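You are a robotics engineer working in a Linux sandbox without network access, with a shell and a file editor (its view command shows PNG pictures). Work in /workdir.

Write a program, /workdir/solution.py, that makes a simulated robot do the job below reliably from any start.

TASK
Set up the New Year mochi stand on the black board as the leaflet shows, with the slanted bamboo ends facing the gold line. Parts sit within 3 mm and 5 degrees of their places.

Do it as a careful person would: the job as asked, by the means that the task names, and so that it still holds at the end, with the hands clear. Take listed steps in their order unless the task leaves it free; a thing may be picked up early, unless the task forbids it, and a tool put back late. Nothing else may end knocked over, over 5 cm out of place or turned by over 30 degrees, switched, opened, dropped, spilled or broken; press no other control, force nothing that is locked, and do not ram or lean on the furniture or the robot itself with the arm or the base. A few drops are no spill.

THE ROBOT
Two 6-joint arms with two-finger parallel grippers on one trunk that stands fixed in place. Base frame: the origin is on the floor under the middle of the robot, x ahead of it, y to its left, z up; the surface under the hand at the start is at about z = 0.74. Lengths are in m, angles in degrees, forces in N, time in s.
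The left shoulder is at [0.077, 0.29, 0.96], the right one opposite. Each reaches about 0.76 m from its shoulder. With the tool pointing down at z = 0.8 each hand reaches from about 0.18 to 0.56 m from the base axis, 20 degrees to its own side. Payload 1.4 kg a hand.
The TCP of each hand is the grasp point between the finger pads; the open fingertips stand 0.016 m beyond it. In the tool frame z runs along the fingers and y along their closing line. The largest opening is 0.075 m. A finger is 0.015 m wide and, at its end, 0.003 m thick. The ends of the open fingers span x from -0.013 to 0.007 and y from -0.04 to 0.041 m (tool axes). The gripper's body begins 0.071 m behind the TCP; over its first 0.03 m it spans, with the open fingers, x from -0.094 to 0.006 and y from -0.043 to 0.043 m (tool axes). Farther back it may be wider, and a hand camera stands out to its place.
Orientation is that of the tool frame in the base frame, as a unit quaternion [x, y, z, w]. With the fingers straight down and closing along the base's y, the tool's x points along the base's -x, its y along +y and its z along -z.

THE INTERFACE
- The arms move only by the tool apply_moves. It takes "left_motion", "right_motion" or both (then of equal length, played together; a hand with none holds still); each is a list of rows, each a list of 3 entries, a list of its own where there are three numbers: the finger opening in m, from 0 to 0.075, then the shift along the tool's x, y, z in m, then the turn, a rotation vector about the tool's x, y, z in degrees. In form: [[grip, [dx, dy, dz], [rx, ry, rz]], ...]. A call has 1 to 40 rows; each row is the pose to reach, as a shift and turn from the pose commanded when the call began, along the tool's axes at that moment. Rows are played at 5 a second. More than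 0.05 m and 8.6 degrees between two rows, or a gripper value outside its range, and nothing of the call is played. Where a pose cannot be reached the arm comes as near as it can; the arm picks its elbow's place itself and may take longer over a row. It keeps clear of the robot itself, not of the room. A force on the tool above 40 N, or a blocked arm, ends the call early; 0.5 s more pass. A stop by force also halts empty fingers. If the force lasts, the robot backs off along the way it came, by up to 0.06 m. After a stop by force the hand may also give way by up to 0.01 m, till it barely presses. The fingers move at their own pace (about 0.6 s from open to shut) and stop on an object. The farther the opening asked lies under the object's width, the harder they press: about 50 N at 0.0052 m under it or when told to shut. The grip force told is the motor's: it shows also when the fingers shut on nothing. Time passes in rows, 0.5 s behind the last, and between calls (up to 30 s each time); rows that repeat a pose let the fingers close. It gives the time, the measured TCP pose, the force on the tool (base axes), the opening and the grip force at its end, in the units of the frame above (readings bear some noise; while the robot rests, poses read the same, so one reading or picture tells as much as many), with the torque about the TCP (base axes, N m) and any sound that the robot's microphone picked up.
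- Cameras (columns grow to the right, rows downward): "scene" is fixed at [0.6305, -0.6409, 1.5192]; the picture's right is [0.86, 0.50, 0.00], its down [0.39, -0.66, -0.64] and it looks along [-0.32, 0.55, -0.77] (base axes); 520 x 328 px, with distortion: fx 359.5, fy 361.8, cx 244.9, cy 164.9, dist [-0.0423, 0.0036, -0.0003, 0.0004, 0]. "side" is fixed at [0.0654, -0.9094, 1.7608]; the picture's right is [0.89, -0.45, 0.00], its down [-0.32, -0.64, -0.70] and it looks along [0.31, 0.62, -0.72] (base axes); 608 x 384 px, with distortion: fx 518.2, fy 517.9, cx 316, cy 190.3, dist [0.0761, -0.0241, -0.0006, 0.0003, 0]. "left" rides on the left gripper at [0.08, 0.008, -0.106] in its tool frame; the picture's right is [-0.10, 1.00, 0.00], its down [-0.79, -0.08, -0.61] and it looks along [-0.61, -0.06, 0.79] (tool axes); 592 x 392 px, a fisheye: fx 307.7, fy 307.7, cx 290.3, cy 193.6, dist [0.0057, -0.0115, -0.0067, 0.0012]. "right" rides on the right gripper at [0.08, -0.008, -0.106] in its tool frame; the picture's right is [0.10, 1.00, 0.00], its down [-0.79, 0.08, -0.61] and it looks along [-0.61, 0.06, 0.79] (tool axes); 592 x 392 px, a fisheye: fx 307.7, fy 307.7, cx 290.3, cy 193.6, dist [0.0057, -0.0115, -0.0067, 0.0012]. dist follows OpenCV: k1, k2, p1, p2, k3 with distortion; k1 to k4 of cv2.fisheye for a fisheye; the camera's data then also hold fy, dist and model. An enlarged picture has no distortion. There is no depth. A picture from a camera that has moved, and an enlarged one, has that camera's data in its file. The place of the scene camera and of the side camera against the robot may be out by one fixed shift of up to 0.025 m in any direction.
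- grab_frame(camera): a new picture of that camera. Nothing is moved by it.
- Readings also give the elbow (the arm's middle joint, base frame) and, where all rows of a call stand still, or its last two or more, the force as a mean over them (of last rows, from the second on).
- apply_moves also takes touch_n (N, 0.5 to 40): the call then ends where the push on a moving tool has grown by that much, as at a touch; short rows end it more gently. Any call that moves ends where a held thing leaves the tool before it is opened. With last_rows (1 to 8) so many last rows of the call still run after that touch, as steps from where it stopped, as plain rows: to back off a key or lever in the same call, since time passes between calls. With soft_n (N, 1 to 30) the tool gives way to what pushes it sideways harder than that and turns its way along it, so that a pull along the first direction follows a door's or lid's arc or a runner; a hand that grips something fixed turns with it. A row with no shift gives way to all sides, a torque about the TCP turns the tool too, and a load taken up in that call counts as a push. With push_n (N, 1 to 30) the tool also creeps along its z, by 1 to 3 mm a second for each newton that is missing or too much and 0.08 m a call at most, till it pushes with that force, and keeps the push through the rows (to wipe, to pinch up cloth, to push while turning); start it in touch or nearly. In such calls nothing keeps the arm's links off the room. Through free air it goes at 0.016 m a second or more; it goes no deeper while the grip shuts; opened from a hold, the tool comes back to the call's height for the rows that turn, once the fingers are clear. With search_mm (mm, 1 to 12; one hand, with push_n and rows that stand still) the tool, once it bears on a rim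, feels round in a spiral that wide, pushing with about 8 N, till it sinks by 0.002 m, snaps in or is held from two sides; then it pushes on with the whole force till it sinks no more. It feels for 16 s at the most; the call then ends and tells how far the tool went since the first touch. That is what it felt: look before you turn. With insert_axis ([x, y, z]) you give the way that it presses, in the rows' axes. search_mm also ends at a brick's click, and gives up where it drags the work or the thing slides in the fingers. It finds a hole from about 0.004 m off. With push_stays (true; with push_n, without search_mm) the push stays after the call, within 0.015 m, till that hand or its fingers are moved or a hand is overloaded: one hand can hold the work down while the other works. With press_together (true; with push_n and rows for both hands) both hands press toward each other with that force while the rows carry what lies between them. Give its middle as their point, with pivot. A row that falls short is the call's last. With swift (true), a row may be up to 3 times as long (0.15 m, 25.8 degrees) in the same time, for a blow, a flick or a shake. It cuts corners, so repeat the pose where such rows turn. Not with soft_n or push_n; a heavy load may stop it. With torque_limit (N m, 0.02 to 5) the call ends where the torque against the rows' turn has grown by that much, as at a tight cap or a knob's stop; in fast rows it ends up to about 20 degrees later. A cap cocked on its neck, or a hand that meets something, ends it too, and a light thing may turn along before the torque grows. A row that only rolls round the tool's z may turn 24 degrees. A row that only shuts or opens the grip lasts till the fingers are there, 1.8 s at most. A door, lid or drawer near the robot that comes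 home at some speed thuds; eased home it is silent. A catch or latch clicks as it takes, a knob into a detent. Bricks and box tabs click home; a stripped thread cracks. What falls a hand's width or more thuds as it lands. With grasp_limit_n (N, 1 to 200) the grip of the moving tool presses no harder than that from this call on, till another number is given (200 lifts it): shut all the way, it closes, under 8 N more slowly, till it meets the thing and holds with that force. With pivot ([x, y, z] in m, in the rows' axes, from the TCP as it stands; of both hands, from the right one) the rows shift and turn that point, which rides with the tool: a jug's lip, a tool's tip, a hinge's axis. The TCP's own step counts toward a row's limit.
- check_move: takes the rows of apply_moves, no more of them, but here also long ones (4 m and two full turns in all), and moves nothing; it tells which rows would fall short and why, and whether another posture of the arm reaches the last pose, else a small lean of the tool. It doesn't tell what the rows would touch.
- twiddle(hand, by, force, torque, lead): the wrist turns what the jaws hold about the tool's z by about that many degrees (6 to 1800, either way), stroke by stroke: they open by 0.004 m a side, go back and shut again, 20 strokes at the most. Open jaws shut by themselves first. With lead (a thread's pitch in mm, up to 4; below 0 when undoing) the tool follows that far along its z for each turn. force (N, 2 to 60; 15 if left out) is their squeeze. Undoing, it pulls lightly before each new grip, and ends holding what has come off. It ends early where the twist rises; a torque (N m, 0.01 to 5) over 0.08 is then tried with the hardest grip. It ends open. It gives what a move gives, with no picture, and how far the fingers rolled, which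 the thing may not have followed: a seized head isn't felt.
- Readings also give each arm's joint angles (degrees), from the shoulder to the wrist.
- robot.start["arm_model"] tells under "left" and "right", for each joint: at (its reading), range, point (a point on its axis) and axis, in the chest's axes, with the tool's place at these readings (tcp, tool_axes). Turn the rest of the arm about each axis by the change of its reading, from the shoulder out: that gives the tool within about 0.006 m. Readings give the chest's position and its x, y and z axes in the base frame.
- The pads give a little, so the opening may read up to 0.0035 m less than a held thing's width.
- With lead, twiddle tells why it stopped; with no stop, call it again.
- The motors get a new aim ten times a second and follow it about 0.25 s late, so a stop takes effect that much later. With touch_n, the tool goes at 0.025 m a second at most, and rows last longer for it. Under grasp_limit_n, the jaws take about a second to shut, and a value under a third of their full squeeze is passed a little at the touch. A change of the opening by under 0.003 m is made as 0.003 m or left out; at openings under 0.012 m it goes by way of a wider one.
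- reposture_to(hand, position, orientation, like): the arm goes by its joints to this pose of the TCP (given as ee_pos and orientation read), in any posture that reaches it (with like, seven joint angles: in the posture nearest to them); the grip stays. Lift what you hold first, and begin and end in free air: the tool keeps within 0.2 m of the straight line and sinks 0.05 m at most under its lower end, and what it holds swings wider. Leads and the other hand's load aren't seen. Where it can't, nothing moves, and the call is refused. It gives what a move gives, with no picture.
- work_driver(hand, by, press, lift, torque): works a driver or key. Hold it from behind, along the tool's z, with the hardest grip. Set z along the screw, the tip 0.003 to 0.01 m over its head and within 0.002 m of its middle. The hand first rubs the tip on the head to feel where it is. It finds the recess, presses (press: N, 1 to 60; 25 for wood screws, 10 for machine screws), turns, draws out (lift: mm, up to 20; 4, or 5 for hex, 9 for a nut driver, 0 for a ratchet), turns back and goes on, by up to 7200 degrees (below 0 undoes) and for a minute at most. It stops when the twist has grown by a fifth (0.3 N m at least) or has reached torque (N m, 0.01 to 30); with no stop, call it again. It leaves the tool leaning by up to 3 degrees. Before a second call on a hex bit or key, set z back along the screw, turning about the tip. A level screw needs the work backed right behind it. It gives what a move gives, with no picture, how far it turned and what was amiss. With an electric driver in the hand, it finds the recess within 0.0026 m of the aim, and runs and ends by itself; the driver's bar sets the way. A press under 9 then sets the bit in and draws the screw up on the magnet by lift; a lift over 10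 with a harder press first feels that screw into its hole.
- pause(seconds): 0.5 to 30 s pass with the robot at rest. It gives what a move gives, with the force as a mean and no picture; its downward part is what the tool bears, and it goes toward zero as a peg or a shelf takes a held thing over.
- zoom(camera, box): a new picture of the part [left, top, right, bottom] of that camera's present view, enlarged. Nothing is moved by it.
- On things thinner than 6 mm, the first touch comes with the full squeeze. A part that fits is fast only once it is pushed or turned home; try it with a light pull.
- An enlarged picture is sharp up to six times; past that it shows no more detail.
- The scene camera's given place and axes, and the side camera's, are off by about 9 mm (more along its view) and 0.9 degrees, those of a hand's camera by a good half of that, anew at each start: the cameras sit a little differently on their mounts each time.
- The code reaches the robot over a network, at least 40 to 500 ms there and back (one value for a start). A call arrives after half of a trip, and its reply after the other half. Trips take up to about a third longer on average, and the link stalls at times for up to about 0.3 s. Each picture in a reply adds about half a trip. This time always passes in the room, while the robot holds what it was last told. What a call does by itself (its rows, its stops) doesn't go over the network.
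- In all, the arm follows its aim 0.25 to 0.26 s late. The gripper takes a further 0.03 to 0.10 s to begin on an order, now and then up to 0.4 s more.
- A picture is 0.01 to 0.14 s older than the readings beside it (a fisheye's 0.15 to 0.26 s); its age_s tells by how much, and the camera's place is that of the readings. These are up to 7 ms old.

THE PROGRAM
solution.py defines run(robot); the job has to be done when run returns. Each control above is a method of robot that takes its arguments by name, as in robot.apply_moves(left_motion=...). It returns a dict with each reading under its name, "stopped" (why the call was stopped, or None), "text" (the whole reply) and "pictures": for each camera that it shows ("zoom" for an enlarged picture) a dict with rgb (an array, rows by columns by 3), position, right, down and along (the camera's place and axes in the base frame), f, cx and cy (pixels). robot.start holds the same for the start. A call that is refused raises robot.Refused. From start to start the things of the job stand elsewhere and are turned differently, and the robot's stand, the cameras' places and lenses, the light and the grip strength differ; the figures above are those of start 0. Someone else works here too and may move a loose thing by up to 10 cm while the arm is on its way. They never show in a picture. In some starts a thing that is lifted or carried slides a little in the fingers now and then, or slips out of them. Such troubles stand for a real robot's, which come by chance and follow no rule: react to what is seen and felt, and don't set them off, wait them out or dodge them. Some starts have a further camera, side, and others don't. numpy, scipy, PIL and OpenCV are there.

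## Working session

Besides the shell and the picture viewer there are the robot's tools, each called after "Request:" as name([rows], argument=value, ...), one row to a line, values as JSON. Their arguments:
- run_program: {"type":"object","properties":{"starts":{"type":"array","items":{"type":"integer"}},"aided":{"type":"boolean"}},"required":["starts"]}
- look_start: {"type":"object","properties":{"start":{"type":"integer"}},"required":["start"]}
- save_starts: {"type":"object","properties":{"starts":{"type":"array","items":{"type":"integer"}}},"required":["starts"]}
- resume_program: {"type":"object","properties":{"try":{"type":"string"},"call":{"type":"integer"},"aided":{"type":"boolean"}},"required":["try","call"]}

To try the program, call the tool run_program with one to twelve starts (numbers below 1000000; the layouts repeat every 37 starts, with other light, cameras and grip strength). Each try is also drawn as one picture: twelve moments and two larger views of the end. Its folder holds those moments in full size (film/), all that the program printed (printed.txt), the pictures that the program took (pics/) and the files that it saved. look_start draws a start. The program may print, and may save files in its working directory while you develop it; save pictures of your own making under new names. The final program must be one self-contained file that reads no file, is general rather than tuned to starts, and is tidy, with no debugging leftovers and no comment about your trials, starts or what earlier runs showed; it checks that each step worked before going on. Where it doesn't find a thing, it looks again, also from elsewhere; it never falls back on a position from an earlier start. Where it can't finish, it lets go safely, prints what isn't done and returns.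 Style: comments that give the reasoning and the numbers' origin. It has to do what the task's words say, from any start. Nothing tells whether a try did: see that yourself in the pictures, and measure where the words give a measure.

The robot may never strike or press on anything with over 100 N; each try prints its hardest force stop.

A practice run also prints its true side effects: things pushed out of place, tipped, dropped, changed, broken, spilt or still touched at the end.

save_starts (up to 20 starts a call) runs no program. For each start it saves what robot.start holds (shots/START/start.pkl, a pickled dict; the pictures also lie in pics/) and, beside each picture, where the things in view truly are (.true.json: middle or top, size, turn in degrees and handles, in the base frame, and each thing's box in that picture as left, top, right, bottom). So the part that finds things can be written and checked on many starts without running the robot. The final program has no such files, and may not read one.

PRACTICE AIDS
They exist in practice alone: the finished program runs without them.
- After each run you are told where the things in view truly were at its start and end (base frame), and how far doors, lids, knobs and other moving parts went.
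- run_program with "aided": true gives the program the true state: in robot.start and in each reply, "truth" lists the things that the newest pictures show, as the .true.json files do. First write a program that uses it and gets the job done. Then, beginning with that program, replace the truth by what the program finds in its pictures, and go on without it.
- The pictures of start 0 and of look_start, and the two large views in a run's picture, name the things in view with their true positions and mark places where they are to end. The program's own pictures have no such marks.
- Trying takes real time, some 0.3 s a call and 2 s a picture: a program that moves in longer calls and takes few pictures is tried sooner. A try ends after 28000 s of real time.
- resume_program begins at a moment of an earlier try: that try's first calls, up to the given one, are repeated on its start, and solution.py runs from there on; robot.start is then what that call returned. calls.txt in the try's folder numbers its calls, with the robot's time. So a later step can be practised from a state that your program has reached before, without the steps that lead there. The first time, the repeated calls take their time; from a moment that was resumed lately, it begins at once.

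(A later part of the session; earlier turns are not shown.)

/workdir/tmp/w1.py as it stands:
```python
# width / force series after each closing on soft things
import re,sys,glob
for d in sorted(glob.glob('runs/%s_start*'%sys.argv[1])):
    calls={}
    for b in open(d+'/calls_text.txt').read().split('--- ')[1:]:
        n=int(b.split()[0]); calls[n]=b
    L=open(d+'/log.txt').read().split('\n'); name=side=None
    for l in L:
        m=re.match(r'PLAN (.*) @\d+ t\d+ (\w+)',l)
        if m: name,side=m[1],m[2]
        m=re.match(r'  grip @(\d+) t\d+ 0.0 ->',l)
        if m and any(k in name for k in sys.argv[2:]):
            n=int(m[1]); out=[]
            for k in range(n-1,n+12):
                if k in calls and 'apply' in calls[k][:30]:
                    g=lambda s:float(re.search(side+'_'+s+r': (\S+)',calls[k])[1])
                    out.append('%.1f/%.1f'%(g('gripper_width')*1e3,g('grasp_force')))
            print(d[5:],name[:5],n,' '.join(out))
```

```bash
cd /workdir && cat src/70_planning.py
```

```text
# ---------------------------------------------------------------- clearance, ways and plans

HOVER = 22 * MM      # a part's foot above the mouth of its place; slow descents this long land best
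TRAVEL_ROOM = 0.022  # beside a moving arm, which trails its aim and cuts corners
TRAVEL_SPEED = 25 * DEG
LINK_RADIUS = 0.04
# The controller keeps this far from the axes of the other upper arm, forearm and wrist, as check_move shows.
LINK_GUARDS = 0.14, 0.11, 0.095
TRUNK = [cuboid((-200, 145), (-400, 400), (0, 930)), cuboid((-100, 115), (-100, 100), (930, 1700))]
# Other people's things stand farther along the bench, none within 0.58 m of the board's middle.
NEIGHBOURS = [cuboid((-300, 400), y, (-22, 80)) for y in ((570, 1200), (-1200, -570))]
NEIGHBOURS += [cuboid((80, 400), (540, 1200), (-22, 250))]

# A part's way to a goal with one grip. Sink: how deep it goes in there. Taker: the other hand's move, at a hand-over.
Move = collections.namedtuple("Move", "cost arm grip width goal sink taker", defaults=[None, 0, None])


def cheapest(moves):
    return min([Move(np.inf, None, None, None), *moves], key=lambda move: move.cost)


def hand_bodies(tool, opening):
    """The hand as posed groups of solids, the camera last."""
    fingers = [(tool @ pose(p=(0, side * opening / 2, 0)), finger) for finger, side in zip(FINGERS, (1, -1))]
    return fingers + [(tool, PALM), (tool, CAMERA)]


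def link_points(arm, joints):
    """The elbow, the middle of the forearm, and the two joints of the wrist."""
    points = arm.kin.links(joints)[1]
    return np.stack([points[..., 2, :], points[..., 2:4, :].mean(-2), points[..., 3, :], points[..., 4, :]], -2)


def arm_bodies(arm, joints, opening, radii=LINK_GUARDS):
    ball = lathe([(450, -1000), (1050, -420), (1050, 420), (450, 1000)], sides=8).points
    points = arm.kin.links(joints)[1]
    links = [Solid(np.vstack([radius * ball + points[i], radius * ball + points[i + 1]])) for i, radius in enumerate(radii, 1)]
    return [(np.eye(4), links)] + hand_bodies(arm.tool(joints), opening)


def arm_distances(arm, joints, opening, bodies, load=None):
    """Distances as above for the arm at a stack of joint angles; the load is points in the tool frame."""
    hand, needs = HAND_POINTS + HAND_SIDES * np.reshape(opening, (-1, 1, 1)) / 2, HAND_ROOM
    if load is not None:
        hand, needs = np.vstack([hand[0], load]), np.r_[needs, np.zeros(len(load))]
    points = np.concatenate([apply(arm.tool(joints), hand), link_points(arm, joints)], -2)
    return distances(points, np.r_[needs, np.full(4, LINK_RADIUS)], bodies)


def stand_off(part, T, tool):
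    """Where the hand starts toward a grip: halfway between above it and behind it, 25 mm over the part's top."""
    way = unit(UP - tool[..., :3, 2])
    rise = apply(T, part.box)[..., 2].max(-1) - tool[..., 2, 3] + 0.016 * np.abs(tool[..., 2, 2]) + 0.025
    return shifted(tool, way * (rise / way[..., 2])[..., None])


class Scene:
    """What is known of the bench, and what the arms can do on it."""

    def __init__(self, arms):
        self.arms, self.parts = arms, parts_in_order()
        arms[1].other, arms[0].other = arms
        self.board = Thing("board", board_shape(), Patch(IS_RED, 8, (600, 3500)))
        self.leaflet, self.holder = Thing("leaflet", leaflet_shape()), Thing("fan holder", holder_shape())
        self.fan = next(part for part in self.parts if part.name == "fan")

    def due(self):
        return next((part for part in self.parts if not part.done), None)

    def carry_loads(self):
        for arm in self.arms:
            if arm.load:
                arm.load.pose = arm.tool() @ arm.hold

    def things(self, without=()):
        self.carry_loads()
        return [thing for thing in (self.board, self.leaflet, self.holder, *self.parts)
                if thing.pose is not None and thing not in without]

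    def bodies(self, without=()):
        found = [(thing.pose, thing.shape.solids) for thing in self.things(without)] + [(np.eye(4), TRUNK)]
        if self.board.pose is not None:
            found.append((standing(*self.board.pose[:3, 3]), NEIGHBOURS))
        return found

    def bodies_for(self, arm):
        """All that this arm must keep off, the other arm included, and the points of its own load."""
        other = arm.other
        load = arm.load and apply(arm.hold, arm.load.points)
        return self.bodies([arm.load]) + arm_bodies(other, other.joints(), other.grip), load

    # Ways

    def way(self, arm, goal):
        """The shortest clear way to these joint angles, by way of poses above and behind its ends: its corners
        and its speed. Where no roomy way exists, one with half the room is taken at half the speed."""
        start = arm.joints()
        bodies, load = self.bodies_for(arm)
        ends = np.array([start, goal])
        end_room = arm_distances(arm, ends, arm.grip, bodies, load)
        known = {}

        def clear(a, b, care):
            if (a.tobytes(), b.tobytes()) not in known:
                path = np.linspace(a, b, int(np.abs(b - a).max() / (2 * DEG)) + 2)
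                gone = np.linalg.norm(arm.tool(path)[:, None, :3, 3] - arm.tool(ends)[:, :3, 3], axis=-1)
                known[a.tobytes(), b.tobytes()] = gone[..., None], arm_distances(arm, path, arm.grip, bodies, load)
            gone, room = known[a.tobytes(), b.tobytes()]
            # Near its ends a way may be as tight as they are.
            return np.all(room >= np.minimum((end_room - 2 * MM + 0.2 * care ** 2 * gone).min(1), care * TRAVEL_ROOM))

        def corners(joints):
            T = arm.tool(joints)
            back = unit((arm.kin.base - T[:3, 3]) * (1, 1, 0))
            shifts = np.array([up * UP + b * back for up in (0.03, 0.06, 0.1, 0.15, 0.21) for b in (0, 0.04, 0.09, 0.16)])
            found = arm.joints_for(shifted(T, shifts))
            found[:, 3] = np.minimum(found[:, 3], 80 * DEG)  # high up, the hand has to lean forward
            return [joints, *found[arm.room(found) > 3 * DEG]]

        def length(way):
            return np.linalg.norm(np.diff(way, axis=0) * (1, 1, 1, 0.5, 0.5, 0.3), axis=1).sum()

        ways = sorted(((start, a, b, goal) for a in corners(start) for b in corners(goal)), key=length)
        for care, way in itertools.product((1, 0.5), ways):
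            if clear(*way[:2], care) and clear(*way[2:], care) and clear(*way[1:3], care):
                return np.array(way), care * TRAVEL_SPEED
        return None

    def viewpoints(self, arm, points, distance, without=()):
        """Poses of the tool from which the camera sees these points from that far, clear of its fingers.
        Each has a cost that grows with what is hidden, and as the arm nears a joint's end or a thing."""
        headings, tilts = np.mgrid[-100:101:12.5, -30:51:10].reshape(2, -1) * DEG
        R, seat = turn(2, headings) @ turn(1, -tilts) @ FINGERS_DOWN, arm.seat()
        tools = pose(R, points.mean(0) - R @ apply(seat, distance * unit(np.array([0, -0.25, 1]))))
        joints, (bodies, _) = arm.joints_for(tools), self.bodies_for(arm)
        able = arm.room(joints) > 6 * DEG
        gaps = arm_distances(arm, joints[able], OPEN, bodies).min(-1) if able.any() else []
        other, found = arm.other, []
        screens = self.bodies(without) + arm_bodies(other, other.joints(), other.width, [LINK_RADIUS] * 3)
        for T, q, gap in zip(tools[able], joints[able], gaps):
            if gap > 0.015:
                eye = (T @ seat)[:3, 3]
                hidden = np.any([solid.hides(apply(inv(B), eye), apply(inv(B), points), 0) for B, solids in screens for solid in solids], 0)
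                found.append((3 * hidden.mean() + np.exp(-arm.room(q) / (15 * DEG)) + 40 * (FAR - gap), T))
        return found

    # Plans

    def effort(self, arm, part, T, grips, widths, bodies):
        """How awkward it is to take or leave a part at T with these grips: infinite if impossible, else a sum
        that grows as joints near their ends, as the hand leans, and as it nears something. Without bodies,
        only the joints are judged. T may be a stack."""
        tools = T @ grips
        # The grip is judged a little raised, as the fingertips may brush what the part stands on.
        stations = np.stack([shifted(tools, 3 * MM * UP), stand_off(part, T, tools), shifted(tools, (part.sink + HOVER) * UP)])
        joints = arm.joints_for(stations)
        room = arm.room(joints).min(0)
        cost = 2 * np.exp(-np.maximum(room, 0) / (6 * DEG)) + 0.2 * ((lean_of(-tools) - 15 * DEG) / (45 * DEG)) ** 2
        # An arm that is nearly straight is soft up and down and can hardly correct its reach.
        cost = np.where(room > 2.5 * DEG, cost + 2 * np.exp(-np.maximum(joints[0, ..., 2] - 20 * DEG, 0) / (12 * DEG)), np.inf)
        able = np.isfinite(cost)
        if bodies and able.any():
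            openings = opening_for(np.broadcast_to(widths, able.shape)[able])
            ways = np.stack([joints[0][able], (joints[0][able] + joints[1][able]) / 2, joints[1][able]])
            gaps = arm_distances(arm, ways, openings, bodies).min(0)
            cost[able] += np.where(gaps.min(-1) > 0, np.exp(-np.maximum(gaps, 0) / (5 * MM)).sum(-1), np.inf)
        return cost

    def efforts(self, part, poses, grips, widths):
        """The efforts by pose, arm and grip."""
        bodies = self.bodies([part])
        return np.array([[self.effort(arm, part, T, grips, widths, bodies) for arm in self.arms] for T in poses])

    def free_places(self, part):
        places = self.board.pose @ part.places
        taken = [other.pose[:3, 3] for other in self.parts if other.name == part.name and other is not part and other.pose is not None]
        return np.array([T for T in places if all(np.linalg.norm(T[:3, 3] - p) > 0.03 for p in taken)])

    def drift_below(self, part):
        """How far the part that carries this one in the stack stands off its own place."""
        n = self.parts.index(part)
        return (self.parts[n - 1].pose - self.board.pose)[:3, 3] * (1, 1, 0) if 0 < n < 5 and self.parts[n - 1].done else np.zeros(3)

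    def misplacement(self, part, seen):
        """How far a part seen there is from the nearest of its places, as a share of the 3 mm and 5 degrees allowed.
        In the stack, it has to suit both the board and the part below."""
        middle = pose(p=part.middle)
        misses = np.array([offset(part.alike(seen, T) @ middle, T @ middle) for T in self.free_places(part)])
        misses[:, 2] /= 2  # heights are measured less well, and only tell whether it has gone home
        misses[:, :3] = max(misses[:, :3], misses[:, :3] - self.drift_below(part), key=np.linalg.norm)
        return np.maximum(np.linalg.norm(misses[:, :3], axis=1) / (3 * MM), np.linalg.norm(misses[:, 3:], axis=1) / (5 * DEG)).min()

    def free_spots(self, part, rest=np.eye(4)):
        """Poses on the table, in front of the board or beside it, where a part can be set down in this way.
        They leave a hand room round the part that is due."""
        board = self.board.pose[:3, 3] * (1, 1, 0)
        spots = board + np.mgrid[-0.17:0.06:0.02, -0.36:0.37:0.02, TABLE_Z:1].reshape(3, -1).T
        radius = np.linalg.norm(apply(rest, part.points)[:, :2], axis=1).max()
        room = distances(spots[:, None] + 0.015 * UP, radius, self.bodies([part]))[:, 1:].min(1) > 0.018
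        room &= spots[:, 0] - radius > board[0] - 0.21
        if self.due() is not part and self.due().pose is not None:
            room &= np.linalg.norm(spots - self.due().pose[:3, 3], axis=1) > 0.15
        return pose(turn(2, np.arange(0, 360, 15) * DEG), spots[room, None]).reshape(-1, 4, 4) @ rest

    def hand_with(self, part):
        return next((arm for arm in self.arms if arm.load is part), None)

    def on_board(self, part):
        return self.board.shape.solids[0].distance(apply(inv(self.board.pose), part.pose[:3, 3]) * (1, 1, 0)) < 1e-6

    def in_holder(self):
        return (self.holder.pose is not None and not self.hand_with(self.fan)
                and near(self.fan.pose, self.holder.pose @ IN_HOLDER, 8, 10))

    def in_slot(self):
        return near(self.fan.pose, self.board.pose @ self.fan.places[0], 3, 5)

    def topmost(self, part):
        """The highest part that rests on this one, or the part itself."""
        pile = [other for other in self.parts if other.pose is not None and not other.lost
                and np.linalg.norm((other.pose - part.pose)[:2, 3]) < 0.035]
        return max(pile, key=lambda other: apply(other.pose, other.middle)[2])

    def holds(self, part):
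        """The grips that a part's next move can begin with: their costs for each arm, their poses, their widths."""
        hand = self.hand_with(part)
        if hand:
            costs = np.array([[0 if arm is hand else np.inf] for arm in self.arms])
            return costs, inv(hand.hold)[None], np.array([hand.span])
        return self.efforts(part, [part.pose], part.grips, part.widths)[0] + part.doubts, part.grips, part.widths

    def plan(self, part, direct=True):
        """The next move of a part: to its place if one grip serves at both ends, else to a change of grip."""
        places = shifted(self.free_places(part), self.drift_below(part) / 2)
        here, grips, widths = self.holds(part)
        there = self.efforts(part, places, grips, widths)
        k, a, g = np.unravel_index(np.argmin(here + there), there.shape)
        moves = [Move(here[a, g] + there[k, a, g], self.arms[a], grips[g], widths[g], places[k], part.sink)] * direct
        firsts = self.easiest(here, grips, widths)
        if cheapest(moves).cost > 4:
            if self.hand_with(part):
                there = self.efforts(part, places, part.grips, part.widths)
            seconds = self.easiest(there.min(0) + part.doubts, part.grips, part.widths)
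            if part is self.fan:
                moves += self.hand_overs(part, firsts, seconds)
            else:
                moves += self.relays(part, firsts, self.free_spots(part), seconds)
        if np.isinf(cheapest(moves).cost) and lean_of(part.pose) > 20 * DEG:
            moves = self.rightings(part, firsts)
        if np.isinf(cheapest(moves).cost):
            raise NoGrip(f"no grip takes the {part.name} toward its place")
        return cheapest(moves)

    def rightings(self, part, firsts):
        """Moves that stand a fallen part up on the table, or turn it as it lies so that a hand then can."""
        moves = self.relays(part, firsts, self.free_spots(part)) if part is not self.fan else []
        if np.isfinite(cheapest(moves).cost):
            return moves
        leans = np.where(lean_of(-part.grips) < 80 * DEG, lean_of(-part.pose @ part.grips), np.inf)
        seconds = self.easiest(np.array([leans, leans]), part.grips, part.widths)
        return self.relays(part, firsts, self.free_spots(part, part.resting(part.pose[:3, :3])), seconds)

    def hindrance(self, part):
        """A part on the table without which this one could be taken."""
        loose = [other for other in self.parts if not (other.done or other.pose is None or other in (part, self.fan))]
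        for other in sorted(loose, key=lambda other: np.linalg.norm((other.pose - part.pose)[:3, 3]))[:3]:
            T, other.pose = other.pose, None
            try:
                self.plan(part)
                return other
            except NoGrip:
                continue
            finally:
                other.pose = T
        raise NoGrip(f"no grip takes the {part.name} toward its place")

    def way_out(self, part):
        """The move that leaves a held part safely: the fan in its holder, any other on the table."""
        spots = (self.holder.pose @ IN_HOLDER)[None] if part is self.fan else self.free_spots(part)
        move = cheapest(self.relays(part, self.easiest(*self.holds(part)), spots))
        if np.isinf(move.cost):
            raise NoGrip(f"there is no place to set the {part.name} down")
        return move._replace(sink=HOLDER_DEPTH * (part is self.fan))

    def steadying(self):
        """The best way to have the fingers on both faces of the fan's leaf as it stands in its slot."""
        costs, grips, widths = self.holds(self.fan)
        move = cheapest(self.easiest(np.where(widths < 5 * MM, costs, np.inf), grips, widths))
        if np.isinf(move.cost):
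            raise NoGrip("no hand gets to the fan's leaf")
        return move._replace(goal=self.board.pose @ self.fan.places[0])

    def easiest(self, costs, grips, widths):
        return [Move(costs[a, g], self.arms[a], grips[g], widths[g])
                for a in (0, 1) for g in np.argsort(costs[a])[:12] if np.isfinite(costs[a, g])]

    def costs_at(self, part, moves, spots, bodies=None):
        return np.array([move.cost + self.effort(move.arm, part, spots, move.grip, move.width, bodies) for move in moves])

    def relays(self, part, firsts, spots, seconds=None):
        """The best move with one of the first grips to one of the spots, where one of the second can take over."""
        def costs(spots, bodies):
            onward = 0 if seconds is None else self.costs_at(part, seconds, spots, bodies).min(0)
            return self.costs_at(part, firsts, spots, bodies) + onward

        if not firsts or seconds == [] or not len(spots):
            return []
        # Clearance is slow to work out, so that is done for a sample of the spots that the joints allow.
        rough = costs(spots, None).min(0)
        order = np.argsort(rough)[:np.isfinite(rough).sum() + 1]
        spots = spots[order[np.unique((np.linspace(0, 0.7, 60) ** 2 * len(order)).astype(int))]]
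        total = costs(spots, self.bodies([part]))
        i, k = np.unravel_index(np.argmin(total), total.shape)
        return [firsts[i]._replace(cost=total[i, k] + 1, goal=spots[k])]

    def hand_overs(self, part, firsts, seconds):
        """The fan can't stand by itself, so it goes from hand to hand in the air, low over the table."""
        spots = np.array([standing(x, y, z, yaw * DEG) for x in np.arange(0.36, 0.49, 0.04) for y in np.arange(-0.24, 0.25, 0.06)
                          for z in (0.78, 0.82, 0.86) for yaw in range(-60, 61, 15)])
        bodies = self.bodies([part])
        spots = spots[distances(apply(spots, part.points), 0, bodies).min(1) > 0.035]
        pairs = [(giver, taker, min(self.passing(part, giver, taker), self.passing(part, taker, giver)))
                 for giver in firsts for taker in seconds if giver.arm is not taker.arm]
        pairs = [(giver._replace(cost=giver.cost + 1 + 4 * np.exp(-gap / (5 * MM))), taker) for giver, taker, gap in pairs if gap > 2 * MM]
        moves = []
        for giver, taker in sorted(pairs, key=lambda pair: pair[0].cost + pair[1].cost)[:12]:
            rough = self.costs_at(part, [giver, taker], spots).sum(0)
            best = spots[np.argsort(rough + 4 * spots[:, 2, 3])[:40]]
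            total = self.costs_at(part, [giver, taker], best, bodies).sum(0) + 4 * (best[:, 2, 3] - 0.78)
            for k in np.argsort(total)[:np.isfinite(total).sum()]:
                joints = [move.arm.joints_for(best[k] @ move.grip) for move in (giver, taker)]
                links = distances(link_points(taker.arm, joints[1]), LINK_RADIUS, arm_bodies(giver.arm, joints[0], giver.width))
                if links[1:].min() > 0.015:
                    moves.append(giver._replace(cost=total[k], goal=best[k], taker=taker))
                    break
        return moves

    @staticmethod
    def passing(part, moving, still):
        """The clearance between an open hand on its way to or from a part and the hand that holds it."""
        away = (stand_off(part, np.eye(4), moving.grip) - moving.grip)[:3, 3]
        tools = np.array([shifted(moving.grip, share * away) for share in (0, 0.15, 0.4)])
        hand = apply(tools, HAND_POINTS + HAND_SIDES * opening_for(moving.width) / 2)
        return distances(hand, HAND_ROOM / 2, hand_bodies(still.grip, still.width))[:, 1:].min()
```

```bash
cd /workdir && cat src/50_shapes.py exp/hook.py
```

```text
# ---------------------------------------------------------------- the things and the hand
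# Sizes are in mm, measured in close pictures from several sides. A part's origin is the middle of
# its foot, and its axes are the board's once it stands in its place: x away from the gold line.

def square(half, z):
    return rectangle((-half, half), (-half, half), z)


def circle(radius, z, x=0, y=0):
    return ellipse([x, y, z], [radius, 0, 0], [0, radius, 0])


def quarters(points):
    return [np.array(points, float) @ turn(2, k * np.pi / 2).T for k in range(4)]


def octagon(half, corner, z):
    return np.vstack(quarters([(half, -corner, z), (half, corner, z)]))


def stroke(a, b, outward, kind, step=2):
    return edge_points(MM * np.array([a]), MM * np.array([b]), unit(np.array([outward], float)), kind, step * MM)


def board_shape():
    """The origin is the middle of the red block, on the board's top face."""
    slab = cuboid((-70, 82), (-130, 130), (-22, 0))
    block = Solid(MM * np.vstack([square(22.2, 0), square(22.2, 8.6), square(21, 10)]))
    gold = [figure(circle(r, 0.5, y=y), WARM, 3, hollow=r < 22) for y in (-98, 98) for r in (24.1, 19.9)]
    gold += [figure(rectangle((-64.1, -59.7), (-122.2, 122.2), 0.5), WARM, 4)]
    gold += [figure(rectangle((62, 70.2), y, 0.5), WARM) for y in ((7.6, 20.1), (-20.1, -7.6))]
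    return Shape([slab, block], gold, [(block, RED), (slab, COOL)], 3)


def pedestal_shape():
    section = (28, 0), (28, 48), (24.4, 48), (23.05, 47.2), (23.05, 0)
    walls = [Solid(MM * wall) for wall in quarters([(x, s * x, z) for s in (1, -1) for x, z in section])]
    marks = [figure(square(28, 48), LIGHT), figure(square(23.05, 47.2), LIGHT, hollow=True)]
    marks += [figure(dot, RED, 1.5) for dot in quarters(ellipse([28.2, 0, 24], [0, 9.1, 0], [0, 0, 9.1]))]
    marks += [stroke(a, b, a * [1, 1, 0], ANY) for a, b in quarters([(28, 28, 2), (28, 28, 46)])]
    return Shape(walls, marks)


def dish_shape():
    outer, inner = octagon(52, 36.4, 26), octagon(48.7, 33.95, 26)
    walls = [Solid(MM * np.array([(x, y, z) for x, y, _ in (outer[i - 1], outer[i], inner[i - 1], inner[i])
                                  for z in (8.2, 26)])) for i in range(8)]
    floor = Solid(MM * np.vstack([octagon(52, 36.4, 8.2), octagon(52, 36.4, 11.9)]))
    marks = [figure(outer, LIGHT, 3), figure(inner, LIGHT, 3, hollow=True), figure(octagon(52, 36.4, 8.2), ANY, 3)]
    marks += [figure(np.vstack(quarters([(r, 0, 12.4)])), RED, 3, hollow=r < 40) for r in (47.4, 39)]
    return Shape(walls + [floor, cuboid((-22, 22), (-22, 22), (0, 8.2))], marks)


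def mochi_shape(radius, height):
    """Two quarter ellipses that meet at 0.45 of the height, between a flat foot and a flat top."""
    arc = np.linspace(0, np.pi / 2, 7)
    profile = [(0.89 + 0.11 * np.cos(a), 0.45 - 0.375 * np.sin(a)) for a in arc[::2]]
    profile += [(0.52 + 0.48 * np.cos(a), 0.45 + 0.567 * np.sin(a)) for a in arc[1:]]
    body = lathe(np.array(profile) * (radius, height), sides=40)
    return Shape([body], outlines=[(body, PALE)], step=1.5)


def squashed(shape, direction, ratio):
    """A mochi in the grip: it narrows along the closing line and keeps its other sizes."""
    body = Solid(shape.corners @ (np.eye(3) - (1 - ratio) * np.outer(direction, direction)))
    return Shape([body], outlines=[(body, PALE)], step=1.5)


def orange_shape():
    body = lathe([(9.7, 0), (15.4, 9.9), (15.55, 15.75), (12.6, 22.65), (8.4, 24.5)], sides=40)
    leaf = Solid(MM * np.array([(s * half, -along, z) for along, half in ((0, 0), (5, 4.05), (11.1, 3.6), (15.1, 0))
                                for s in (1, -1) for z in (25.8, 26.4)]))
    return Shape([body, leaf], outlines=[(body, WARM), (leaf, GREEN)], step=1)


def posy_shape():
    pot = lathe([(18, 0), (18, 29.4), (17.3, 30.1)], sides=32)
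    stalks, marks = [], [figure(circle(16.9, 30.3), GREEN)]
    for z, way in itertools.product((13.5, 22.5), (1, -1)):  # the two cords round the pot
        marks.append(figure(circle(18.3, z + way), DARK))
        marks[-1][:, 6:9] = way * UP
    for middle in (6.9, 0, 92.3), (-4.16, 6.62, 74.3), (-4.16, -6.62, 62.3):
        def cut(r, middle=np.array(middle)):
            return ellipse(middle, [r, 0, 1.486 * r], [0, r, 0], 24)
        stalks.append(Solid(MM * np.vstack([cut(6.1), cut(6.1) * [1, 1, 0] + [0, 0, 30.1]])))
        marks += [figure(cut(r) + [0, 0, 0.2], LIGHT, 1.5, hollow=r < 5) for r in (6, 3.76)]
    return Shape([pot] + stalks, marks, [(stalk, GREEN) for stalk in stalks] + [(pot, ANY)])


FAN_HUB = np.array([0, 0, 108.3])


def fan_shape():
    """The leaf has ten ribs, red and gold by turns, with the two middle ones red."""
    angles = np.linspace(-65, 65, 11) * DEG
    rim = FAN_HUB + 52 * np.c_[0 * angles, np.sin(angles), np.cos(angles)]
    leaf = Solid(MM * np.vstack([np.vstack([rim, FAN_HUB]) + [x, 0, 0] for x in (1.5, -1.5)]))
    stem = cuboid((-2, 2), (-5, 5), (0, 116))
    marks = [stroke(0.7 * FAN_HUB + 0.3 * rim[i] + [x, 0, 0], rim[i] + [x, 0, 0],
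                    way * np.array([0, np.cos(angles[i]), -np.sin(angles[i])]), RED, 3)
             for x in (1.6, -1.6) for i, way in zip((1, 2, 3, 4, 6, 7, 8, 9), itertools.cycle((1, -1)))]
    return Shape([leaf, stem], marks, [(leaf, WARM), (stem, RED)])


IN_HOLDER, HOLDER_DEPTH = standing(0, 0, 7 * MM), 27 * MM  # the fan's pose in its stone holder, and how deep that is


def holder_shape():
    stone = cuboid((-28, 28), (-33, 33), (0, 34))
    return Shape([stone], outlines=[(stone, COOL)])


def leaflet_shape():
    tent = Solid(MM * np.array([(x, y, z) for y in (-210, 210) for x, z in ((-96.5, 0), (96.5, 0), (0, 265))]))
    face = [(-95.8, -210, 2), (-95.8, 210, 2), (0, 210, 265), (0, -210, 265)]
    return Shape([tent], [figure(np.array(face) - [0.5, 0, 0], PALE, 6)])


# The hand, in the tool frame. The fingers are given shut; the first lies on the side of +y.
FINGER_SECTIONS = (16, -6.4, 2.7), (-11.3, -25, 7.5), (-38, -46, 18.7), (-57, -94, 26), (-72, -94, 26)  # z, back, thickness
FINGERS = [[Solid(MM * np.array([(x, side * y, z) for z, back, thick in sections for x in (7, back) for y in (0, thick)]))
            for sections in (FINGER_SECTIONS[:2], FINGER_SECTIONS[1:3], FINGER_SECTIONS[2:])] for side in (1, -1)]
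TIP_CORNERS = MM * np.array([(7, 0, 16), (-6.4, 0, 16)])
PALM = [cuboid((-94, 13), (-44, 44), (-100, -70)), lathe([(32, -200), (32, -100)], (-44, 0), 8)]
CAMERA = [cuboid((-10, 102), (-24, 24), (-150, -103))]


def fingers_shape():
    """The outline of the open fingers, as their own camera sees it."""
    path = np.array([(-41.3, 37.5, -35), (-6.4, 37.5, 15.9), (7, 37.5, 15.5), (7, 40.2, 15.5), (7, 45, -11.3), (7, 54.9, -35)])
    outward = np.array([(-1, 0, 1), (0, 0, 1), (0, 0, 1), (0, 3, 1), (0, 3, 1)])
    marks = [stroke(path[i] * mirror, path[i + 1] * mirror, outward[i] * mirror, DARK, step)
             for mirror in ((1, 1, 1), (1, -1, 1)) for i, step in enumerate((2, 0.8, 0.4, 1.5, 1.5))]
    return Shape(PALM, marks)


def hand_points():
    """Points on the hand for clearance: the place with shut fingers, the side to which it moves as they open, and
    the room it needs, which grows away from the fingertips, as the error of the hand's direction does."""
    groups = [(solid.surface(step), side) for finger, side in zip(FINGERS, (1, -1))
              for solid, step in zip(finger, (6 * MM, 12 * MM, 24 * MM))]
    groups += [(solid.surface(24 * MM), 0) for solid in PALM + CAMERA]
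    points = np.vstack([group for group, _ in groups])
    sides = np.concatenate([np.full(len(group), side) for group, side in groups])
    return points, np.outer(sides, (0, 1, 0)), 0.06 * np.linalg.norm(points - (0, 0, 0.012), axis=1)


HAND_POINTS, HAND_SIDES, HAND_ROOM = hand_points()


# ---------------------------------------------------------------- the parts and how to hold them

GAP = 7 * MM  # between each open finger and the part


def opening_for(width):
    return np.minimum(width + 2 * GAP, OPEN)


def pinch(point, heading, tilt, depth, floor=0):
    """The tool's pose for a grip at a point of a part (mm), that deep between the pads. The fingers close
    level, across the heading, and lean that far along it (degrees); their tips stay above the floor."""
    R = turn(2, heading * DEG) @ turn(1, -tilt * DEG) @ FINGERS_DOWN
    T = pose(R, MM * (np.array(point) - R @ (-0.3 * depth, 0, 16 - depth)))
    return shifted(T, max(0, floor * MM - apply(T, TIP_CORNERS)[:, 2].min()) * UP)


def round_grips(width, height, depth, floor, headings, tilts=range(-20, 51, 10)):
    return [(pinch((0, 0, height), heading, tilt, depth, floor), width) for heading in headings for tilt in tilts]


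def dish_grips():
    """The dish is too wide for the hand, so it is held by its wall; the walls at the corners lie farther out."""
    return [(pinch(turn(2, wall * DEG) @ (60.5 if wall % 90 else 50.35, 0, 20), wall + way, tilt, 5, 15), 3.5)
            for wall in range(0, 360, 45) for way in (90, -90) for tilt in range(-20, 51, 10)]


def fan_grips():
    """By the faces of the leaf, from above or from either side; by a corner of it, which leaves room for
    the other hand; or by the stem's edges, which reaches farther."""
    grips = []
    for way, tilt in itertools.product((1, -1), range(-95, 96, 5)):
        for radius, spoke, depth in [(30, np.clip(tilt, -45, 45), 12)] + [(39, 51 * np.sign(tilt), 10)] * (abs(tilt) >= 35):
            grips.append((pinch(FAN_HUB + turn(0, way * spoke * DEG) @ (0, 0, radius), 90 * way, tilt, depth), 3))
    return grips + [(pinch((0, 0, z), heading, tilt, 6), 10) for heading in (0, 180) for z, tilt in ((72, 60), (72, 70), (80, 75))]


def flat_fan_grips():
    """By the edges of a stem that lies on the table. It is 4 mm thick, so the fingertips aim 1 mm into the table."""
    grips = []
    for way, tilt in itertools.product((1, -1), (70, 90, -90)):
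        T = pinch((0, 0, 80), 90 - 90 * way, tilt, 0)
        down = np.array([way * np.sign(tilt), 0, 0])
        grips.append((shifted(T, down * (3 * MM - (apply(T, TIP_CORNERS) @ down).max())), 10))
    return grips


class Thing:
    def __init__(self, name, shape, patch=None):
        self.name, self.shape, self.patch, self.pose = name, shape, patch, None
        self.box = np.array(list(itertools.product(*zip(shape.corners.min(0), shape.corners.max(0)))))
        points = np.vstack([solid.surface(8 * MM) for solid in shape.solids])
        self.points = points[np.unique(np.floor(points / (8 * MM)), axis=0, return_index=True)[1]]


class Part(Thing):
    """A part of the stand. Places: its foot on the board (mm). Turns: how many headings look the same.
    Sink: how deep it goes into or over what carries it (mm). Squeeze: the grip's limit (N).
    Leans: how it can lie after a fall (degrees); the spare grips are for that."""

    def __init__(self, name, shape, patch, places, turns, sink, squeeze, grips, leans=(), spare=()):
        super().__init__(name, shape, patch)
        self.turns, self.sink, self.squeeze, self.free_shape = turns, sink * MM, squeeze, shape
        self.places = np.array([standing(*MM * np.array(place), k * 2 * np.pi / turns)
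                                for place in places for k in range(turns)])
        tools, widths = map(np.array, zip(*grips, *spare))
        hands = apply(tools, HAND_POINTS + HAND_SIDES * opening_for(MM * widths)[:, None, None] / 2)
        clear = distances(hands, HAND_ROOM, [(np.eye(4), shape.solids)])[:, 1] > 0
        self.grips, self.widths = tools[clear], MM * widths[clear]
        # What speaks against each grip, for each arm; it grows when a move with that grip fails.
        self.doubts = np.array([[0.0] * len(grips) + [2.0] * len(spare)] * 2)[:, clear]
        self.middle = self.box.mean(0) * UP
        self.leans, self.done, self.lost, self.tries = leans, False, False, 0

    def doubt(self, arm, grip):
        apart = offset(self.grips, grip) / ([15 * MM] * 3 + [25 * DEG] * 3)
        self.doubts[int(arm.side == "right")] += np.exp(-np.sum(apart ** 2, 1))

    def alike(self, T, other):
        """Of the poses that look like T, the one whose heading is nearest to another pose's."""
        turned = yaw_of(inv(T) @ other)
        return T @ standing(0, 0, 0, turned - (0 if self.turns > 4 else wrap(turned, 2 * np.pi / self.turns)))

    def resting(self, R):
        """The poses in which the part, turned by a stack of rotations, rests on the level 0, its patch over the origin."""
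        lowest = (R[..., 2, :] @ self.shape.corners.T).min(-1)
        return pose(R, -R[..., 2] * (1, 1, 0) * self.patch.height * MM - lowest[..., None] * UP)

    def rests(self, lean):
        """The ways to rest with this lean, 30 degrees apart: rolled so that it lies lowest, and in any heading."""
        rolls = self.resting(turn(1, lean * DEG) @ turn(2, np.arange(0, 360 // self.turns, 30) * DEG))
        rolls = rolls[rolls[:, 2, 3] < rolls[:, 2, 3].min() + 1.5 * MM]
        return (pose(turn(2, np.arange(0, 360 if lean else 1, 30) * DEG))[:, None] @ rolls).reshape(-1, 4, 4)


def parts_in_order():
    """The parts in the leaflet's order. Soft food keeps a dent from 7 N on, and the grip passes a low limit a little."""
    return [Part("pedestal", pedestal_shape(), Patch(IS_DARK, 30, (900, 7000)), [(0, 0, 0)], 4, 10, 25,
                 round_grips(56, 28, 14, 10, range(0, 360, 90)),
                 [90], round_grips(56, 24, 10, 0, range(0, 360, 90), (60, 90, -90))),
            Part("dish", dish_shape(), Patch(IS_WHITE, 13, (700, 4000)), [(0, 0, 40.5)], 4, 8, 50, dish_grips()),
            Part("large mochi", mochi_shape(29, 23), Patch(IS_WHITE, 12, (900, 3500)), [(0, 0, 52.5)], 20, 0, 3,
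                 round_grips(57, 10, 8, 2, range(0, 360, 18))),
            Part("small mochi", mochi_shape(22, 19), Patch(IS_WHITE, 10, (500, 2200)), [(0, 0, 75.8)], 20, 0, 3,
                 round_grips(43, 8, 7, 1.5, range(0, 360, 18))),
            Part("orange", orange_shape(), Patch(IS_ORANGE, 11, (200, 1500)), [(0, 0, 93.6)], 1, 0, 3,
                 round_grips(30, 13, 7, 4, range(18, 378, 36)),
                 [60, 90, 113], round_grips(30, 13, 7, 4, range(0, 360, 30), (65, 90, -90))),
            Part("fan", fan_shape(), Patch(IS_RED, 122, (700, 5500)), [(66, 0, -16.2)], 1, 17, 50,
                 fan_grips(), [90], flat_fan_grips()),
            *(Part("posy", posy_shape(), Patch(IS_GREEN, 52, (300, 2500)), [(0, 98, -6.3), (0, -98, -6.3)], 1, 7, 25,
                   round_grips(36, 19, 8, 10, range(0, 360, 15), range(10, 61, 10)),
                   [90], round_grips(36, 19, 8, 10, range(0, 360, 20), (90, -90))) for _ in range(2))]


import pickle, time, traceback
_L={'f':None,'r':None,'views':[], 'job':None}
def _log(*a):
    _L['f'].write(' '.join(str(x) for x in a)+'\n'); _L['f'].flush()
def _v6(d): return '[%s | %s]'%(' '.join('%.1f'%(x/MM) for x in d[:3]),' '.join('%.1f'%(x/DEG) for x in d[3:]))
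class _Logged:
    def __init__(s,robot): s.r=robot; s.start=robot.start; s.Refused=robot.Refused; s.n=0; s.t=0; s.truth=None; s.f=open('calls_text.txt','w')
    def __getattr__(s,name):
        def call(**kw):
            s.n+=1; r=getattr(s.r,name)(**kw); s.t=r.get('time_s',s.t); s.last=r
            if r.get('pictures') and name=='grab_frame': s.truth=r.get('truth')
            s.f.write(f'--- {s.n} {name} '+' '.join(f'{k}={len(v)} rows, last {np.round(np.r_[v[-1][0],v[-1][1],v[-1][2]],4).tolist()}' if k.endswith('motion') else f'{k}={v}' for k,v in kw.items())+'\n'+r['text']+'\n'); s.f.flush()
            if r.get('stopped'): _log('   !! stopped',s.n,r['stopped'])
            for l in r['text'].split('\n'):
                if 'sound' in l.lower() or 'hear' in l.lower() or 'short by' in l: _log('   !!',s.n,l[:200])
            return r
        return call
_TN={'pedestal':('wooden pedestal',0),'dish':('offering dish',0),'large mochi':('large round mochi',0),'small mochi':('small round mochi',0),'orange':('little orange',90),'fan':('paper fan',90),'posy':('bamboo posy',90)}
def _truth(part,T):
    """estimate minus truth, both relative to the board"""
    tr=_L['r'].truth; sc=_L['job'].scene
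    if not tr or part.name not in _TN: return ''
    for t in tr:
        if t['name']=='lacquer board': _L['B']=standing(t['centre'][0]-.006,t['centre'][1],.762,(t['yaw']+90)*DEG)
    c=[t for t in tr if t['name']==_TN[part.name][0]]
    if not c or 'B' not in _L: return ''
    E=_L['B']@inv(sc.board.pose)@T; mid=apply(E,np.array([0,0,part.box[:,2].max()/2]))
    t=min(c,key=lambda t:np.linalg.norm(np.array(t['centre'])-mid))
    return 'est-truth %.1f %.1f z%.1f yaw %.1f lean %.1f/%s'%(*((mid-t['centre'])[:2]/MM),(E[2,3]-t['foot_top_z'][0])/MM,wrap(yaw_of(E)-(t['yaw']+_TN[part.name][1])*DEG,2*np.pi/part.turns)/DEG if part.turns<5 else 0,lean_of(E)/DEG,t.get('tilt'))
def _wrap(cls,name,before=None,after=None):
    if not hasattr(cls,name): return
    old=getattr(cls,name)
    def new(self,*a,**k):
        if before: before(self,*a,**k)
        r=old(self,*a,**k)
        if after: after(r,self,*a,**k)
        return r
    setattr(cls,name,new)
def _at(): return '@%d t%.0f'%(_L['r'].n,_L['r'].t)
_fit0=fit
def fit(views,shape,T,spread,*a):
    f=_fit0(views,shape,T,spread,*a); _L['fit']=f; _L['guess']=T; return f
def _keep(view):
    sc=_L['job'].scene
    _L['views'].append(dict(n=_L['r'].n,side=view.arm.side,pic={k:v for k,v in list(_L['r'].last['pictures'].values())[0].items()},q=view.q,lag=view.lag,opening=view.opening,camera=view.camera,tool=view.tool(),errors=view.arm.errors.copy(),drift=view.arm.drift,
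        poses=[t.pose for t in (sc.board,sc.leaflet,sc.holder,*sc.parts)],other=(view.arm.other.q,view.arm.other.aim,view.arm.other.width,view.arm.other.errors.copy()),truth=_L['r'].truth,hold=view.arm.hold if view.arm.load else None))
_wrap(Eyes,'whole',after=lambda r,s,*a,**k:_keep(r)); _wrap(Eyes,'close_up',after=lambda r,s,*a,**k:_keep(r))
_wrap(Eyes,'calibrate',after=lambda r,s,v:_log('calibrated',r,[len(x) for x in s.calibration.records.values()],len(s.calibration.tips),_at()))
_wrap(Eyes,'find',after=lambda r,s,p,v,*a,**k:_log('  find',p.name,len(v),'none' if r is None else 'q%.2f n%d (%.3f %.3f %.0f) %s'%(r.quality,r.count,*r.pose[:2,3],yaw_of(r.pose)/DEG,_truth(p,r.pose))))
_wrap(Eyes,'see_board',after=lambda r,s,v:_log('  board',r,'q%.2f n%d'%(_L['fit'].quality,_L['fit'].count),'seen',_v6(offset(_L['fit'].pose,_L['guess'])),'drift',_v6(offset(v.arm.drift@s.scene.board.pose,s.scene.board.pose))))
_wrap(Eyes,'measure',after=lambda r,s,p,*a,**k:_log('  measure',p.name,_at(),'q%.2f n%d'%(_L['fit'].quality,_L['fit'].count),'NONE' if r is None else _v6(offset(r,p.pose))+' '+_truth(p,r)))
def _plan(m,s,p,*a,**k):
    d=lambda T:'%d/%d'%(lean_of(-T)/DEG,m.arm.room(m.arm.joints_for(T))/DEG)
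    _log('PLAN',p.name,_at(),m.arm.side,'cost %.1f'%m.cost,d(p.pose@m.grip),'held' if s.hand_with(p) else '','>',d(m.goal@m.grip),'goal',np.round((inv(s.board.pose)@m.goal)[:3,3]/MM).tolist(),'handover' if m.taker else '')
_wrap(Scene,'plan',after=_plan)
_wrap(Arm,'approach',after=lambda r,s,T,*a,**k:_log('  approach',_at(),_v6(offset(s.tool(),T))))
_wrap(Arm,'nudge',after=lambda r,s,g,p,t:_log('  nudge',_v6(offset(s.tool()@pose(p=p),g@pose(p=p)))))
_wrap(Arm,'set_grip',after=lambda r,s,o,*a,**k:_log('  grip',_at(),'%.1f -> %.1f mm %.1f N'%(o/MM,s.width/MM,s.squeeze)))
_wrap(Scene,'misplacement',after=lambda r,s,p,*a:_log('  MISPLACED',p.name,'%.2f'%r))
_wrap(Arm,'feels_load',after=lambda r,s:r or _log('  feels',r,'%.1f mm %.1f N'%(s.width/MM,s.squeeze)))
_wrap(Job,'watch',after=lambda r,s,a,p:_log('  watch',_at(),a.side,'face %.2f'%abs(unit(apply(p.pose,p.middle)-(a.tool()@a.seat())[:3,3])@p.pose[:3,0])))
_wrap(Job,'release',before=lambda s,a,T=None:T is not None and _log('  SEATED',_v6(offset(a.tool()@a.hold,T))))
_wrap(Job,'steady_fan',before=lambda s:_log('NOTE steady'))
_L['moves']=[]
def _f0(s,path,*a,**k): _L['m']=dict(n=_L['r'].n,side=s.side,q0=s.q.copy(),at0=s.joints(),aim0=s.aim.copy(),way0=s.way.copy(),path=np.array(path),errors=s.errors.copy(),by=traceback.extract_stack(limit=3)[0].name,load=s.load and s.load.name)
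def _f1(r,s,path,*a,**k): _L['moves'].append(dict(_L['m'],q1=s.q.copy(),at1=s.joints(),aim1=s.aim.copy(),way1=s.way.copy(),stopped=r))
_wrap(Arm,'follow',_f0,_f1)
_wrap(Job,'__init__',after=lambda r,s,robot:_L.update(job=s))
_T0=Trouble.__init__
def _T(self,*a): _log('TROUBLE',_at(),*a); _T0(self,*a)
Trouble.__init__=_T
_run0=run
def run(robot):
    _L['f']=open('log.txt','w'); _L['r']=_Logged(robot)
    try: _run0(_L['r'])
    except Exception: _log(traceback.format_exc()); print('EXC',traceback.format_exc().split('\n')[-2][-70:])
    _log('END',_at(),'cpu %.0f'%time.process_time())
    pickle.dump((_L['views'],{k:v for k,v in robot.start.items() if k!='pictures'}),open('views.pkl','wb')); pickle.dump(_L['moves'],open('moves.pkl','wb'))
def _snap():
    j=_L['job']; sc=j.scene
    S=dict(n=_L['r'].n,arms=[{k:(sc.parts.index(v) if k=='load' and v is not None else v) for k,v in a.__dict__.items() if k not in('robot','kin','other')} for a in j.arms],
           things=[{k:v for k,v in t.__dict__.items() if k in('pose','lost','done','tries','doubts')} for t in (sc.board,sc.leaflet,sc.holder,*sc.parts)])
    _L.setdefault('snaps',[]).append(pickle.loads(pickle.dumps(S))); pickle.dump(_L['snaps'],open('snaps.pkl','wb'))
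_wrap(Scene,'plan',before=lambda *a,**k:_snap()); _wrap(Job,'watch',before=lambda *a,**k:_snap())
_T1=Trouble.__init__
def _T2(self,*a): _snap(); _T1(self,*a)
Trouble.__init__=_T2
_wrap(Arm,'stir',after=lambda r,s,T:_log('  stir',_at(),_v6(offset(s.tool(),shifted(T,6*MM*UP)))))
_wrap(Job,'inspect',before=lambda s:_log('INSPECT',_at()))
def _peek(r,s,o,*a,**k):
    sc=_L['job'].scene
    if sc.fan.pose is not None and sc.due() is sc.fan and sc.on_board(sc.fan) and o>0:
        t=[t for t in _L['r'].grab_frame(camera=s.other.side).get('truth') or [] if t['name']=='paper fan']
        _log('  PEEK fan tilt',t and (t[0]['tilt'],t[0]['centre']))
_wrap(Arm,'set_grip',after=_peek)
_wrap(Arm,'await_fingers',after=lambda r,s:_log('  await',_at(),'%.1f mm %.1f N'%(s.width/MM,s.squeeze)))
```

```bash
cd /workdir && grep -n -A22 "PLAN small mochi" runs/022_start2/log.txt | head -70 | cut -c1-170; echo ======; python3 tmp/w1.py 22 mochi 2>&1 | head -60 | cut -c1-200
```

```text
70:PLAN small mochi @95 t182 right cost 1.0 30/48  > 29/57 goal [1.0, -0.0, 76.0] 
71-  measure small mochi @98 t189 q0.94 n106 [-2.5 2.3 0.5 | -0.0 0.5 -0.0] est-truth -1.6 1.1 z-2.1 yaw 0.0 lean 0.4/0
72-  approach @99 t194 [-2.7 2.5 0.7 | 0.2 0.5 0.6]
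73-  measure small mochi @101 t194 q0.99 n93 [0.4 0.4 1.1 | 0.2 0.3 -0.0] est-truth -1.1 1.4 z-1.0 yaw 0.0 lean 0.8/0
74-  nudge [-3.2 1.9 -0.7 | 0.2 0.2 0.5]
75-  nudge [-2.9 1.8 -0.3 | 0.3 0.2 0.6]
76-  nudge [-2.7 1.6 -0.3 | 0.5 0.2 0.9]
77-  grip @105 t201 47.0 -> 45.6 mm 0.4 N
78-  grip @106 t202 0.0 -> 42.1 mm 1.9 N
79-  await @107 t203 42.1 mm 1.8 N
80-   !! stopped 108 stopped in row 7 (right hand): the held thing left the tool; the commanded pose is now the measured one
81-  await @111 t209 0.0 mm 0.1 N
82-  feels False 0.0 mm 0.1 N
83-TROUBLE @111 t209 the small mochi has slipped out of the fingers
84-  feels False 0.0 mm 0.1 N
85-  find small mochi 1 q0.95 n59 (0.391 -0.352 -7) est-truth 1.8 -0.2 z-3.5 yaw 0.0 lean 1.0/0
86:PLAN small mochi @114 t214 right cost 1.2 29/35  > 29/57 goal [1.0, -0.0, 76.0] 
87-  measure small mochi @117 t220 q0.97 n106 [-2.2 2.0 2.7 | -0.3 -0.5 -0.0] est-truth -0.4 1.9 z-0.8 yaw 0.0 lean 0.6/0
88-  approach @118 t225 [-3.2 0.5 -0.4 | 0.0 0.6 0.0]
89-  measure small mochi @120 t225 q1.00 n93 [-0.2 -0.3 0.2 | -0.2 0.3 0.0] est-truth -0.6 1.6 z-0.6 yaw 0.0 lean 0.4/0
90-  nudge [-2.9 0.6 -0.8 | 0.2 0.2 0.3]
91-  nudge [-2.6 0.7 -0.9 | 0.1 0.1 0.6]
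92-  nudge [-2.8 1.0 -1.0 | 0.2 0.1 0.6]
93-  grip @124 t232 47.0 -> 47.9 mm 0.1 N
94-  grip @125 t234 0.0 -> 37.4 mm 2.3 N
95-  await @126 t235 37.4 mm 2.4 N
96-  board True q0.95 n108 seen [-0.0 0.3 0.4 | 0.1 0.1 -0.1] drift [-1.1 -0.8 -0.6 | -0.3 0.8 0.2]
97-  measure small mochi @130 t241 q0.95 n63 [-0.2 0.3 -0.0 | -0.0 -0.1 0.0] est-truth 0.6 -0.4 z1.0 yaw 0.0 lean 0.6/0
98-  board True q0.95 n103 seen [-0.1 0.3 0.4 | 0.1 0.1 -0.0] drift [-0.4 -0.4 0.8 | -0.3 0.7 0.1]
99-  measure small mochi @133 t243 q0.97 n63 [-0.6 -0.1 0.2 | -0.4 0.2 -0.0] est-truth 0.4 -1.1 z1.4 yaw 0.0 lean 0.4/1
100-  approach @134 t248 [-0.8 -2.3 -2.4 | -0.4 0.4 -0.2]
101-  nudge [-0.2 -0.0 -1.7 | 0.4 0.4 0.0]
102-  SEATED [-0.2 -0.0 1.3 | 0.4 0.4 0.0]
103-  grip @136 t251 57.0 -> 57.4 mm 0.1 N
104-  board True q0.95 n108 seen [-0.1 0.1 0.4 | 0.0 0.1 -0.0] drift [-1.4 -0.1 0.2 | -0.3 0.9 0.2]
105-  measure small mochi @139 t253 q0.85 n106 [-0.9 -0.2 -0.1 | 2.1 -1.0 -0.0] est-truth -0.1 -0.6 z0.7 yaw 0.0 lean 2.3/0
106-  MISPLACED small mochi 0.66
107-PLAN orange @139 t253 right cost 0.5 29/72  > 29/51 goal [0.0, -0.0, 94.0] 
108-  measure orange @142 t257 q0.88 n145 [-0.4 1.7 0.6 | -0.2 0.2 -1.3] est-truth -0.5 1.0 z0.4 yaw -0.2 lean 0.3/0
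======
```

```bash
cd /workdir && awk '/^--- (9[89]|10[0-7]) /{p=1} /^--- 108 /{p=0} p' runs/022_start2/calls_text.txt | grep -E "^---|left_(ee|contact|grip|grasp)|right_(ee|contact|grip|grasp)|stop" | cut -c1-160; cat tmp/w1.py
```

```text
--- 98 zoom camera=right box=[235, 48, 361, 174]
--- 99 apply_moves right_motion=17 rows, last [0.057, 0.0319, -0.0092, 0.0458, 1.767, 3.2717, -3.6092]
left_ee_pos: [0.2215, 0.5198, 0.9933]
left_contact_force: [1.1, 0.5, 0.4]
left_gripper_width: 0.0174
left_grasp_force: 0.0
right_ee_pos: [0.3796, -0.3459, 0.7544]
right_contact_force: [-0.4, 2.0, 5.4]
right_gripper_width: 0.0575
right_grasp_force: 0.1
--- 100 grab_frame camera=right
--- 101 zoom camera=right box=[229, 99, 375, 246]
--- 102 apply_moves right_motion=4 rows, last [0.057, -0.0028, 0.0017, 0.0011, -0.3822, -0.229, 0.6652]
left_ee_pos: [0.2215, 0.5197, 0.9933]
left_contact_force: [1.2, 0.2, 0.7]
left_gripper_width: 0.0174
left_grasp_force: 0.2
right_ee_pos: [0.3798, -0.3463, 0.7543]
right_contact_force: [-3.0, 2.7, 9.5]
right_gripper_width: 0.0575
right_grasp_force: 0.1
--- 103 apply_moves right_motion=4 rows, last [0.057, -0.0022, 0.0012, 0.0009, -0.313, -0.1895, 0.2762]
left_ee_pos: [0.2217, 0.5197, 0.9932]
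left_contact_force: [1.5, 1.5, -0.1]
left_gripper_width: 0.0174
left_grasp_force: 0.0
right_ee_pos: [0.3802, -0.3465, 0.7547]
right_contact_force: [-3.7, 3.9, 9.4]
right_gripper_width: 0.0575
right_grasp_force: 0.1
--- 104 apply_moves right_motion=4 rows, last [0.057, -0.0017, 0.0007, 0.0008, -0.1639, -0.1193, 0.4032]
left_ee_pos: [0.2217, 0.5197, 0.9933]
left_contact_force: [1.0, 2.5, 0.4]
left_gripper_width: 0.0174
left_grasp_force: 0.1
right_ee_pos: [0.3804, -0.3468, 0.7547]
right_contact_force: [-2.4, 4.1, 10.7]
right_gripper_width: 0.0574
right_grasp_force: 0.0
--- 105 apply_moves right_motion=2 rows, last [0.047, -0.0, 0.0, -0.0, 0.0, 0.0, -0.0] grasp_limit_n=3
left_ee_pos: [0.2217, 0.5196, 0.9933]
left_contact_force: [0.4, 1.0, -0.4]
left_gripper_width: 0.0174
left_grasp_force: 0.1
right_ee_pos: [0.3829, -0.348, 0.7542]
right_contact_force: [0.7, 3.2, 7.5]
right_gripper_width: 0.0456
right_grasp_force: 0.4
--- 106 apply_moves right_motion=3 rows, last [0.0, -0.0, 0.0, -0.0, 0.0, 0.0, -0.0] grasp_limit_n=3
left_ee_pos: [0.2216, 0.5196, 0.9933]
left_contact_force: [1.1, 0.9, -0.3]
left_gripper_width: 0.0174
left_grasp_force: 0.1
right_ee_pos: [0.3828, -0.3482, 0.7542]
right_contact_force: [0.4, 3.4, 8.1]
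right_gripper_width: 0.0421
right_grasp_force: 1.9
--- 107 apply_moves right_motion=2 rows, last [0.0, -0.0, 0.0, -0.0, 0.0, 0.0, -0.0]
left_ee_pos: [0.2216, 0.5196, 0.9933]
left_contact_force: [0.9, 1.4, -0.3]
left_gripper_width: 0.0174
left_grasp_force: 0.0
right_ee_pos: [0.3828, -0.3482, 0.7542]
right_contact_force: [0.9, 4.4, 7.6]
right_gripper_width: 0.0421
right_grasp_force: 1.8
# width / force series after each closing on soft things
import re,sys,glob
for d in sorted(glob.glob('runs/%s_start*'%sys.argv[1])):
    calls={}
    for b in open(d+'/calls_text.txt').read().split('--- ')[1:]:
        n=int(b.split()[0]); calls[n]=b
    L=open(d+'/log.txt').read().split('\n'); name=side=None
    for l in L:
        m=re.match(r'PLAN (.*) @\d+ t\d+ (\w+)',l)
        if m: name,side=m[1],m[2]
        m=re.match(r'  grip @(\d+) t\d+ 0.0 ->',l)
        if m and any(k in name for k in sys.argv[2:]):
            n=int(m[1]); out=[]
            for k in range(n-1,n+12):
                if k in calls and 'apply' in calls[k][:30]:
                    g=lambda s:float(re.search(side+'_'+s+r': (\S+)',calls[k])[1])
                    out.append('%.1f/%.1f'%(g('gripper_width')*1e3,g('grasp_force')))
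            print(d[5:],name[:5],n,' '.join(out))
```

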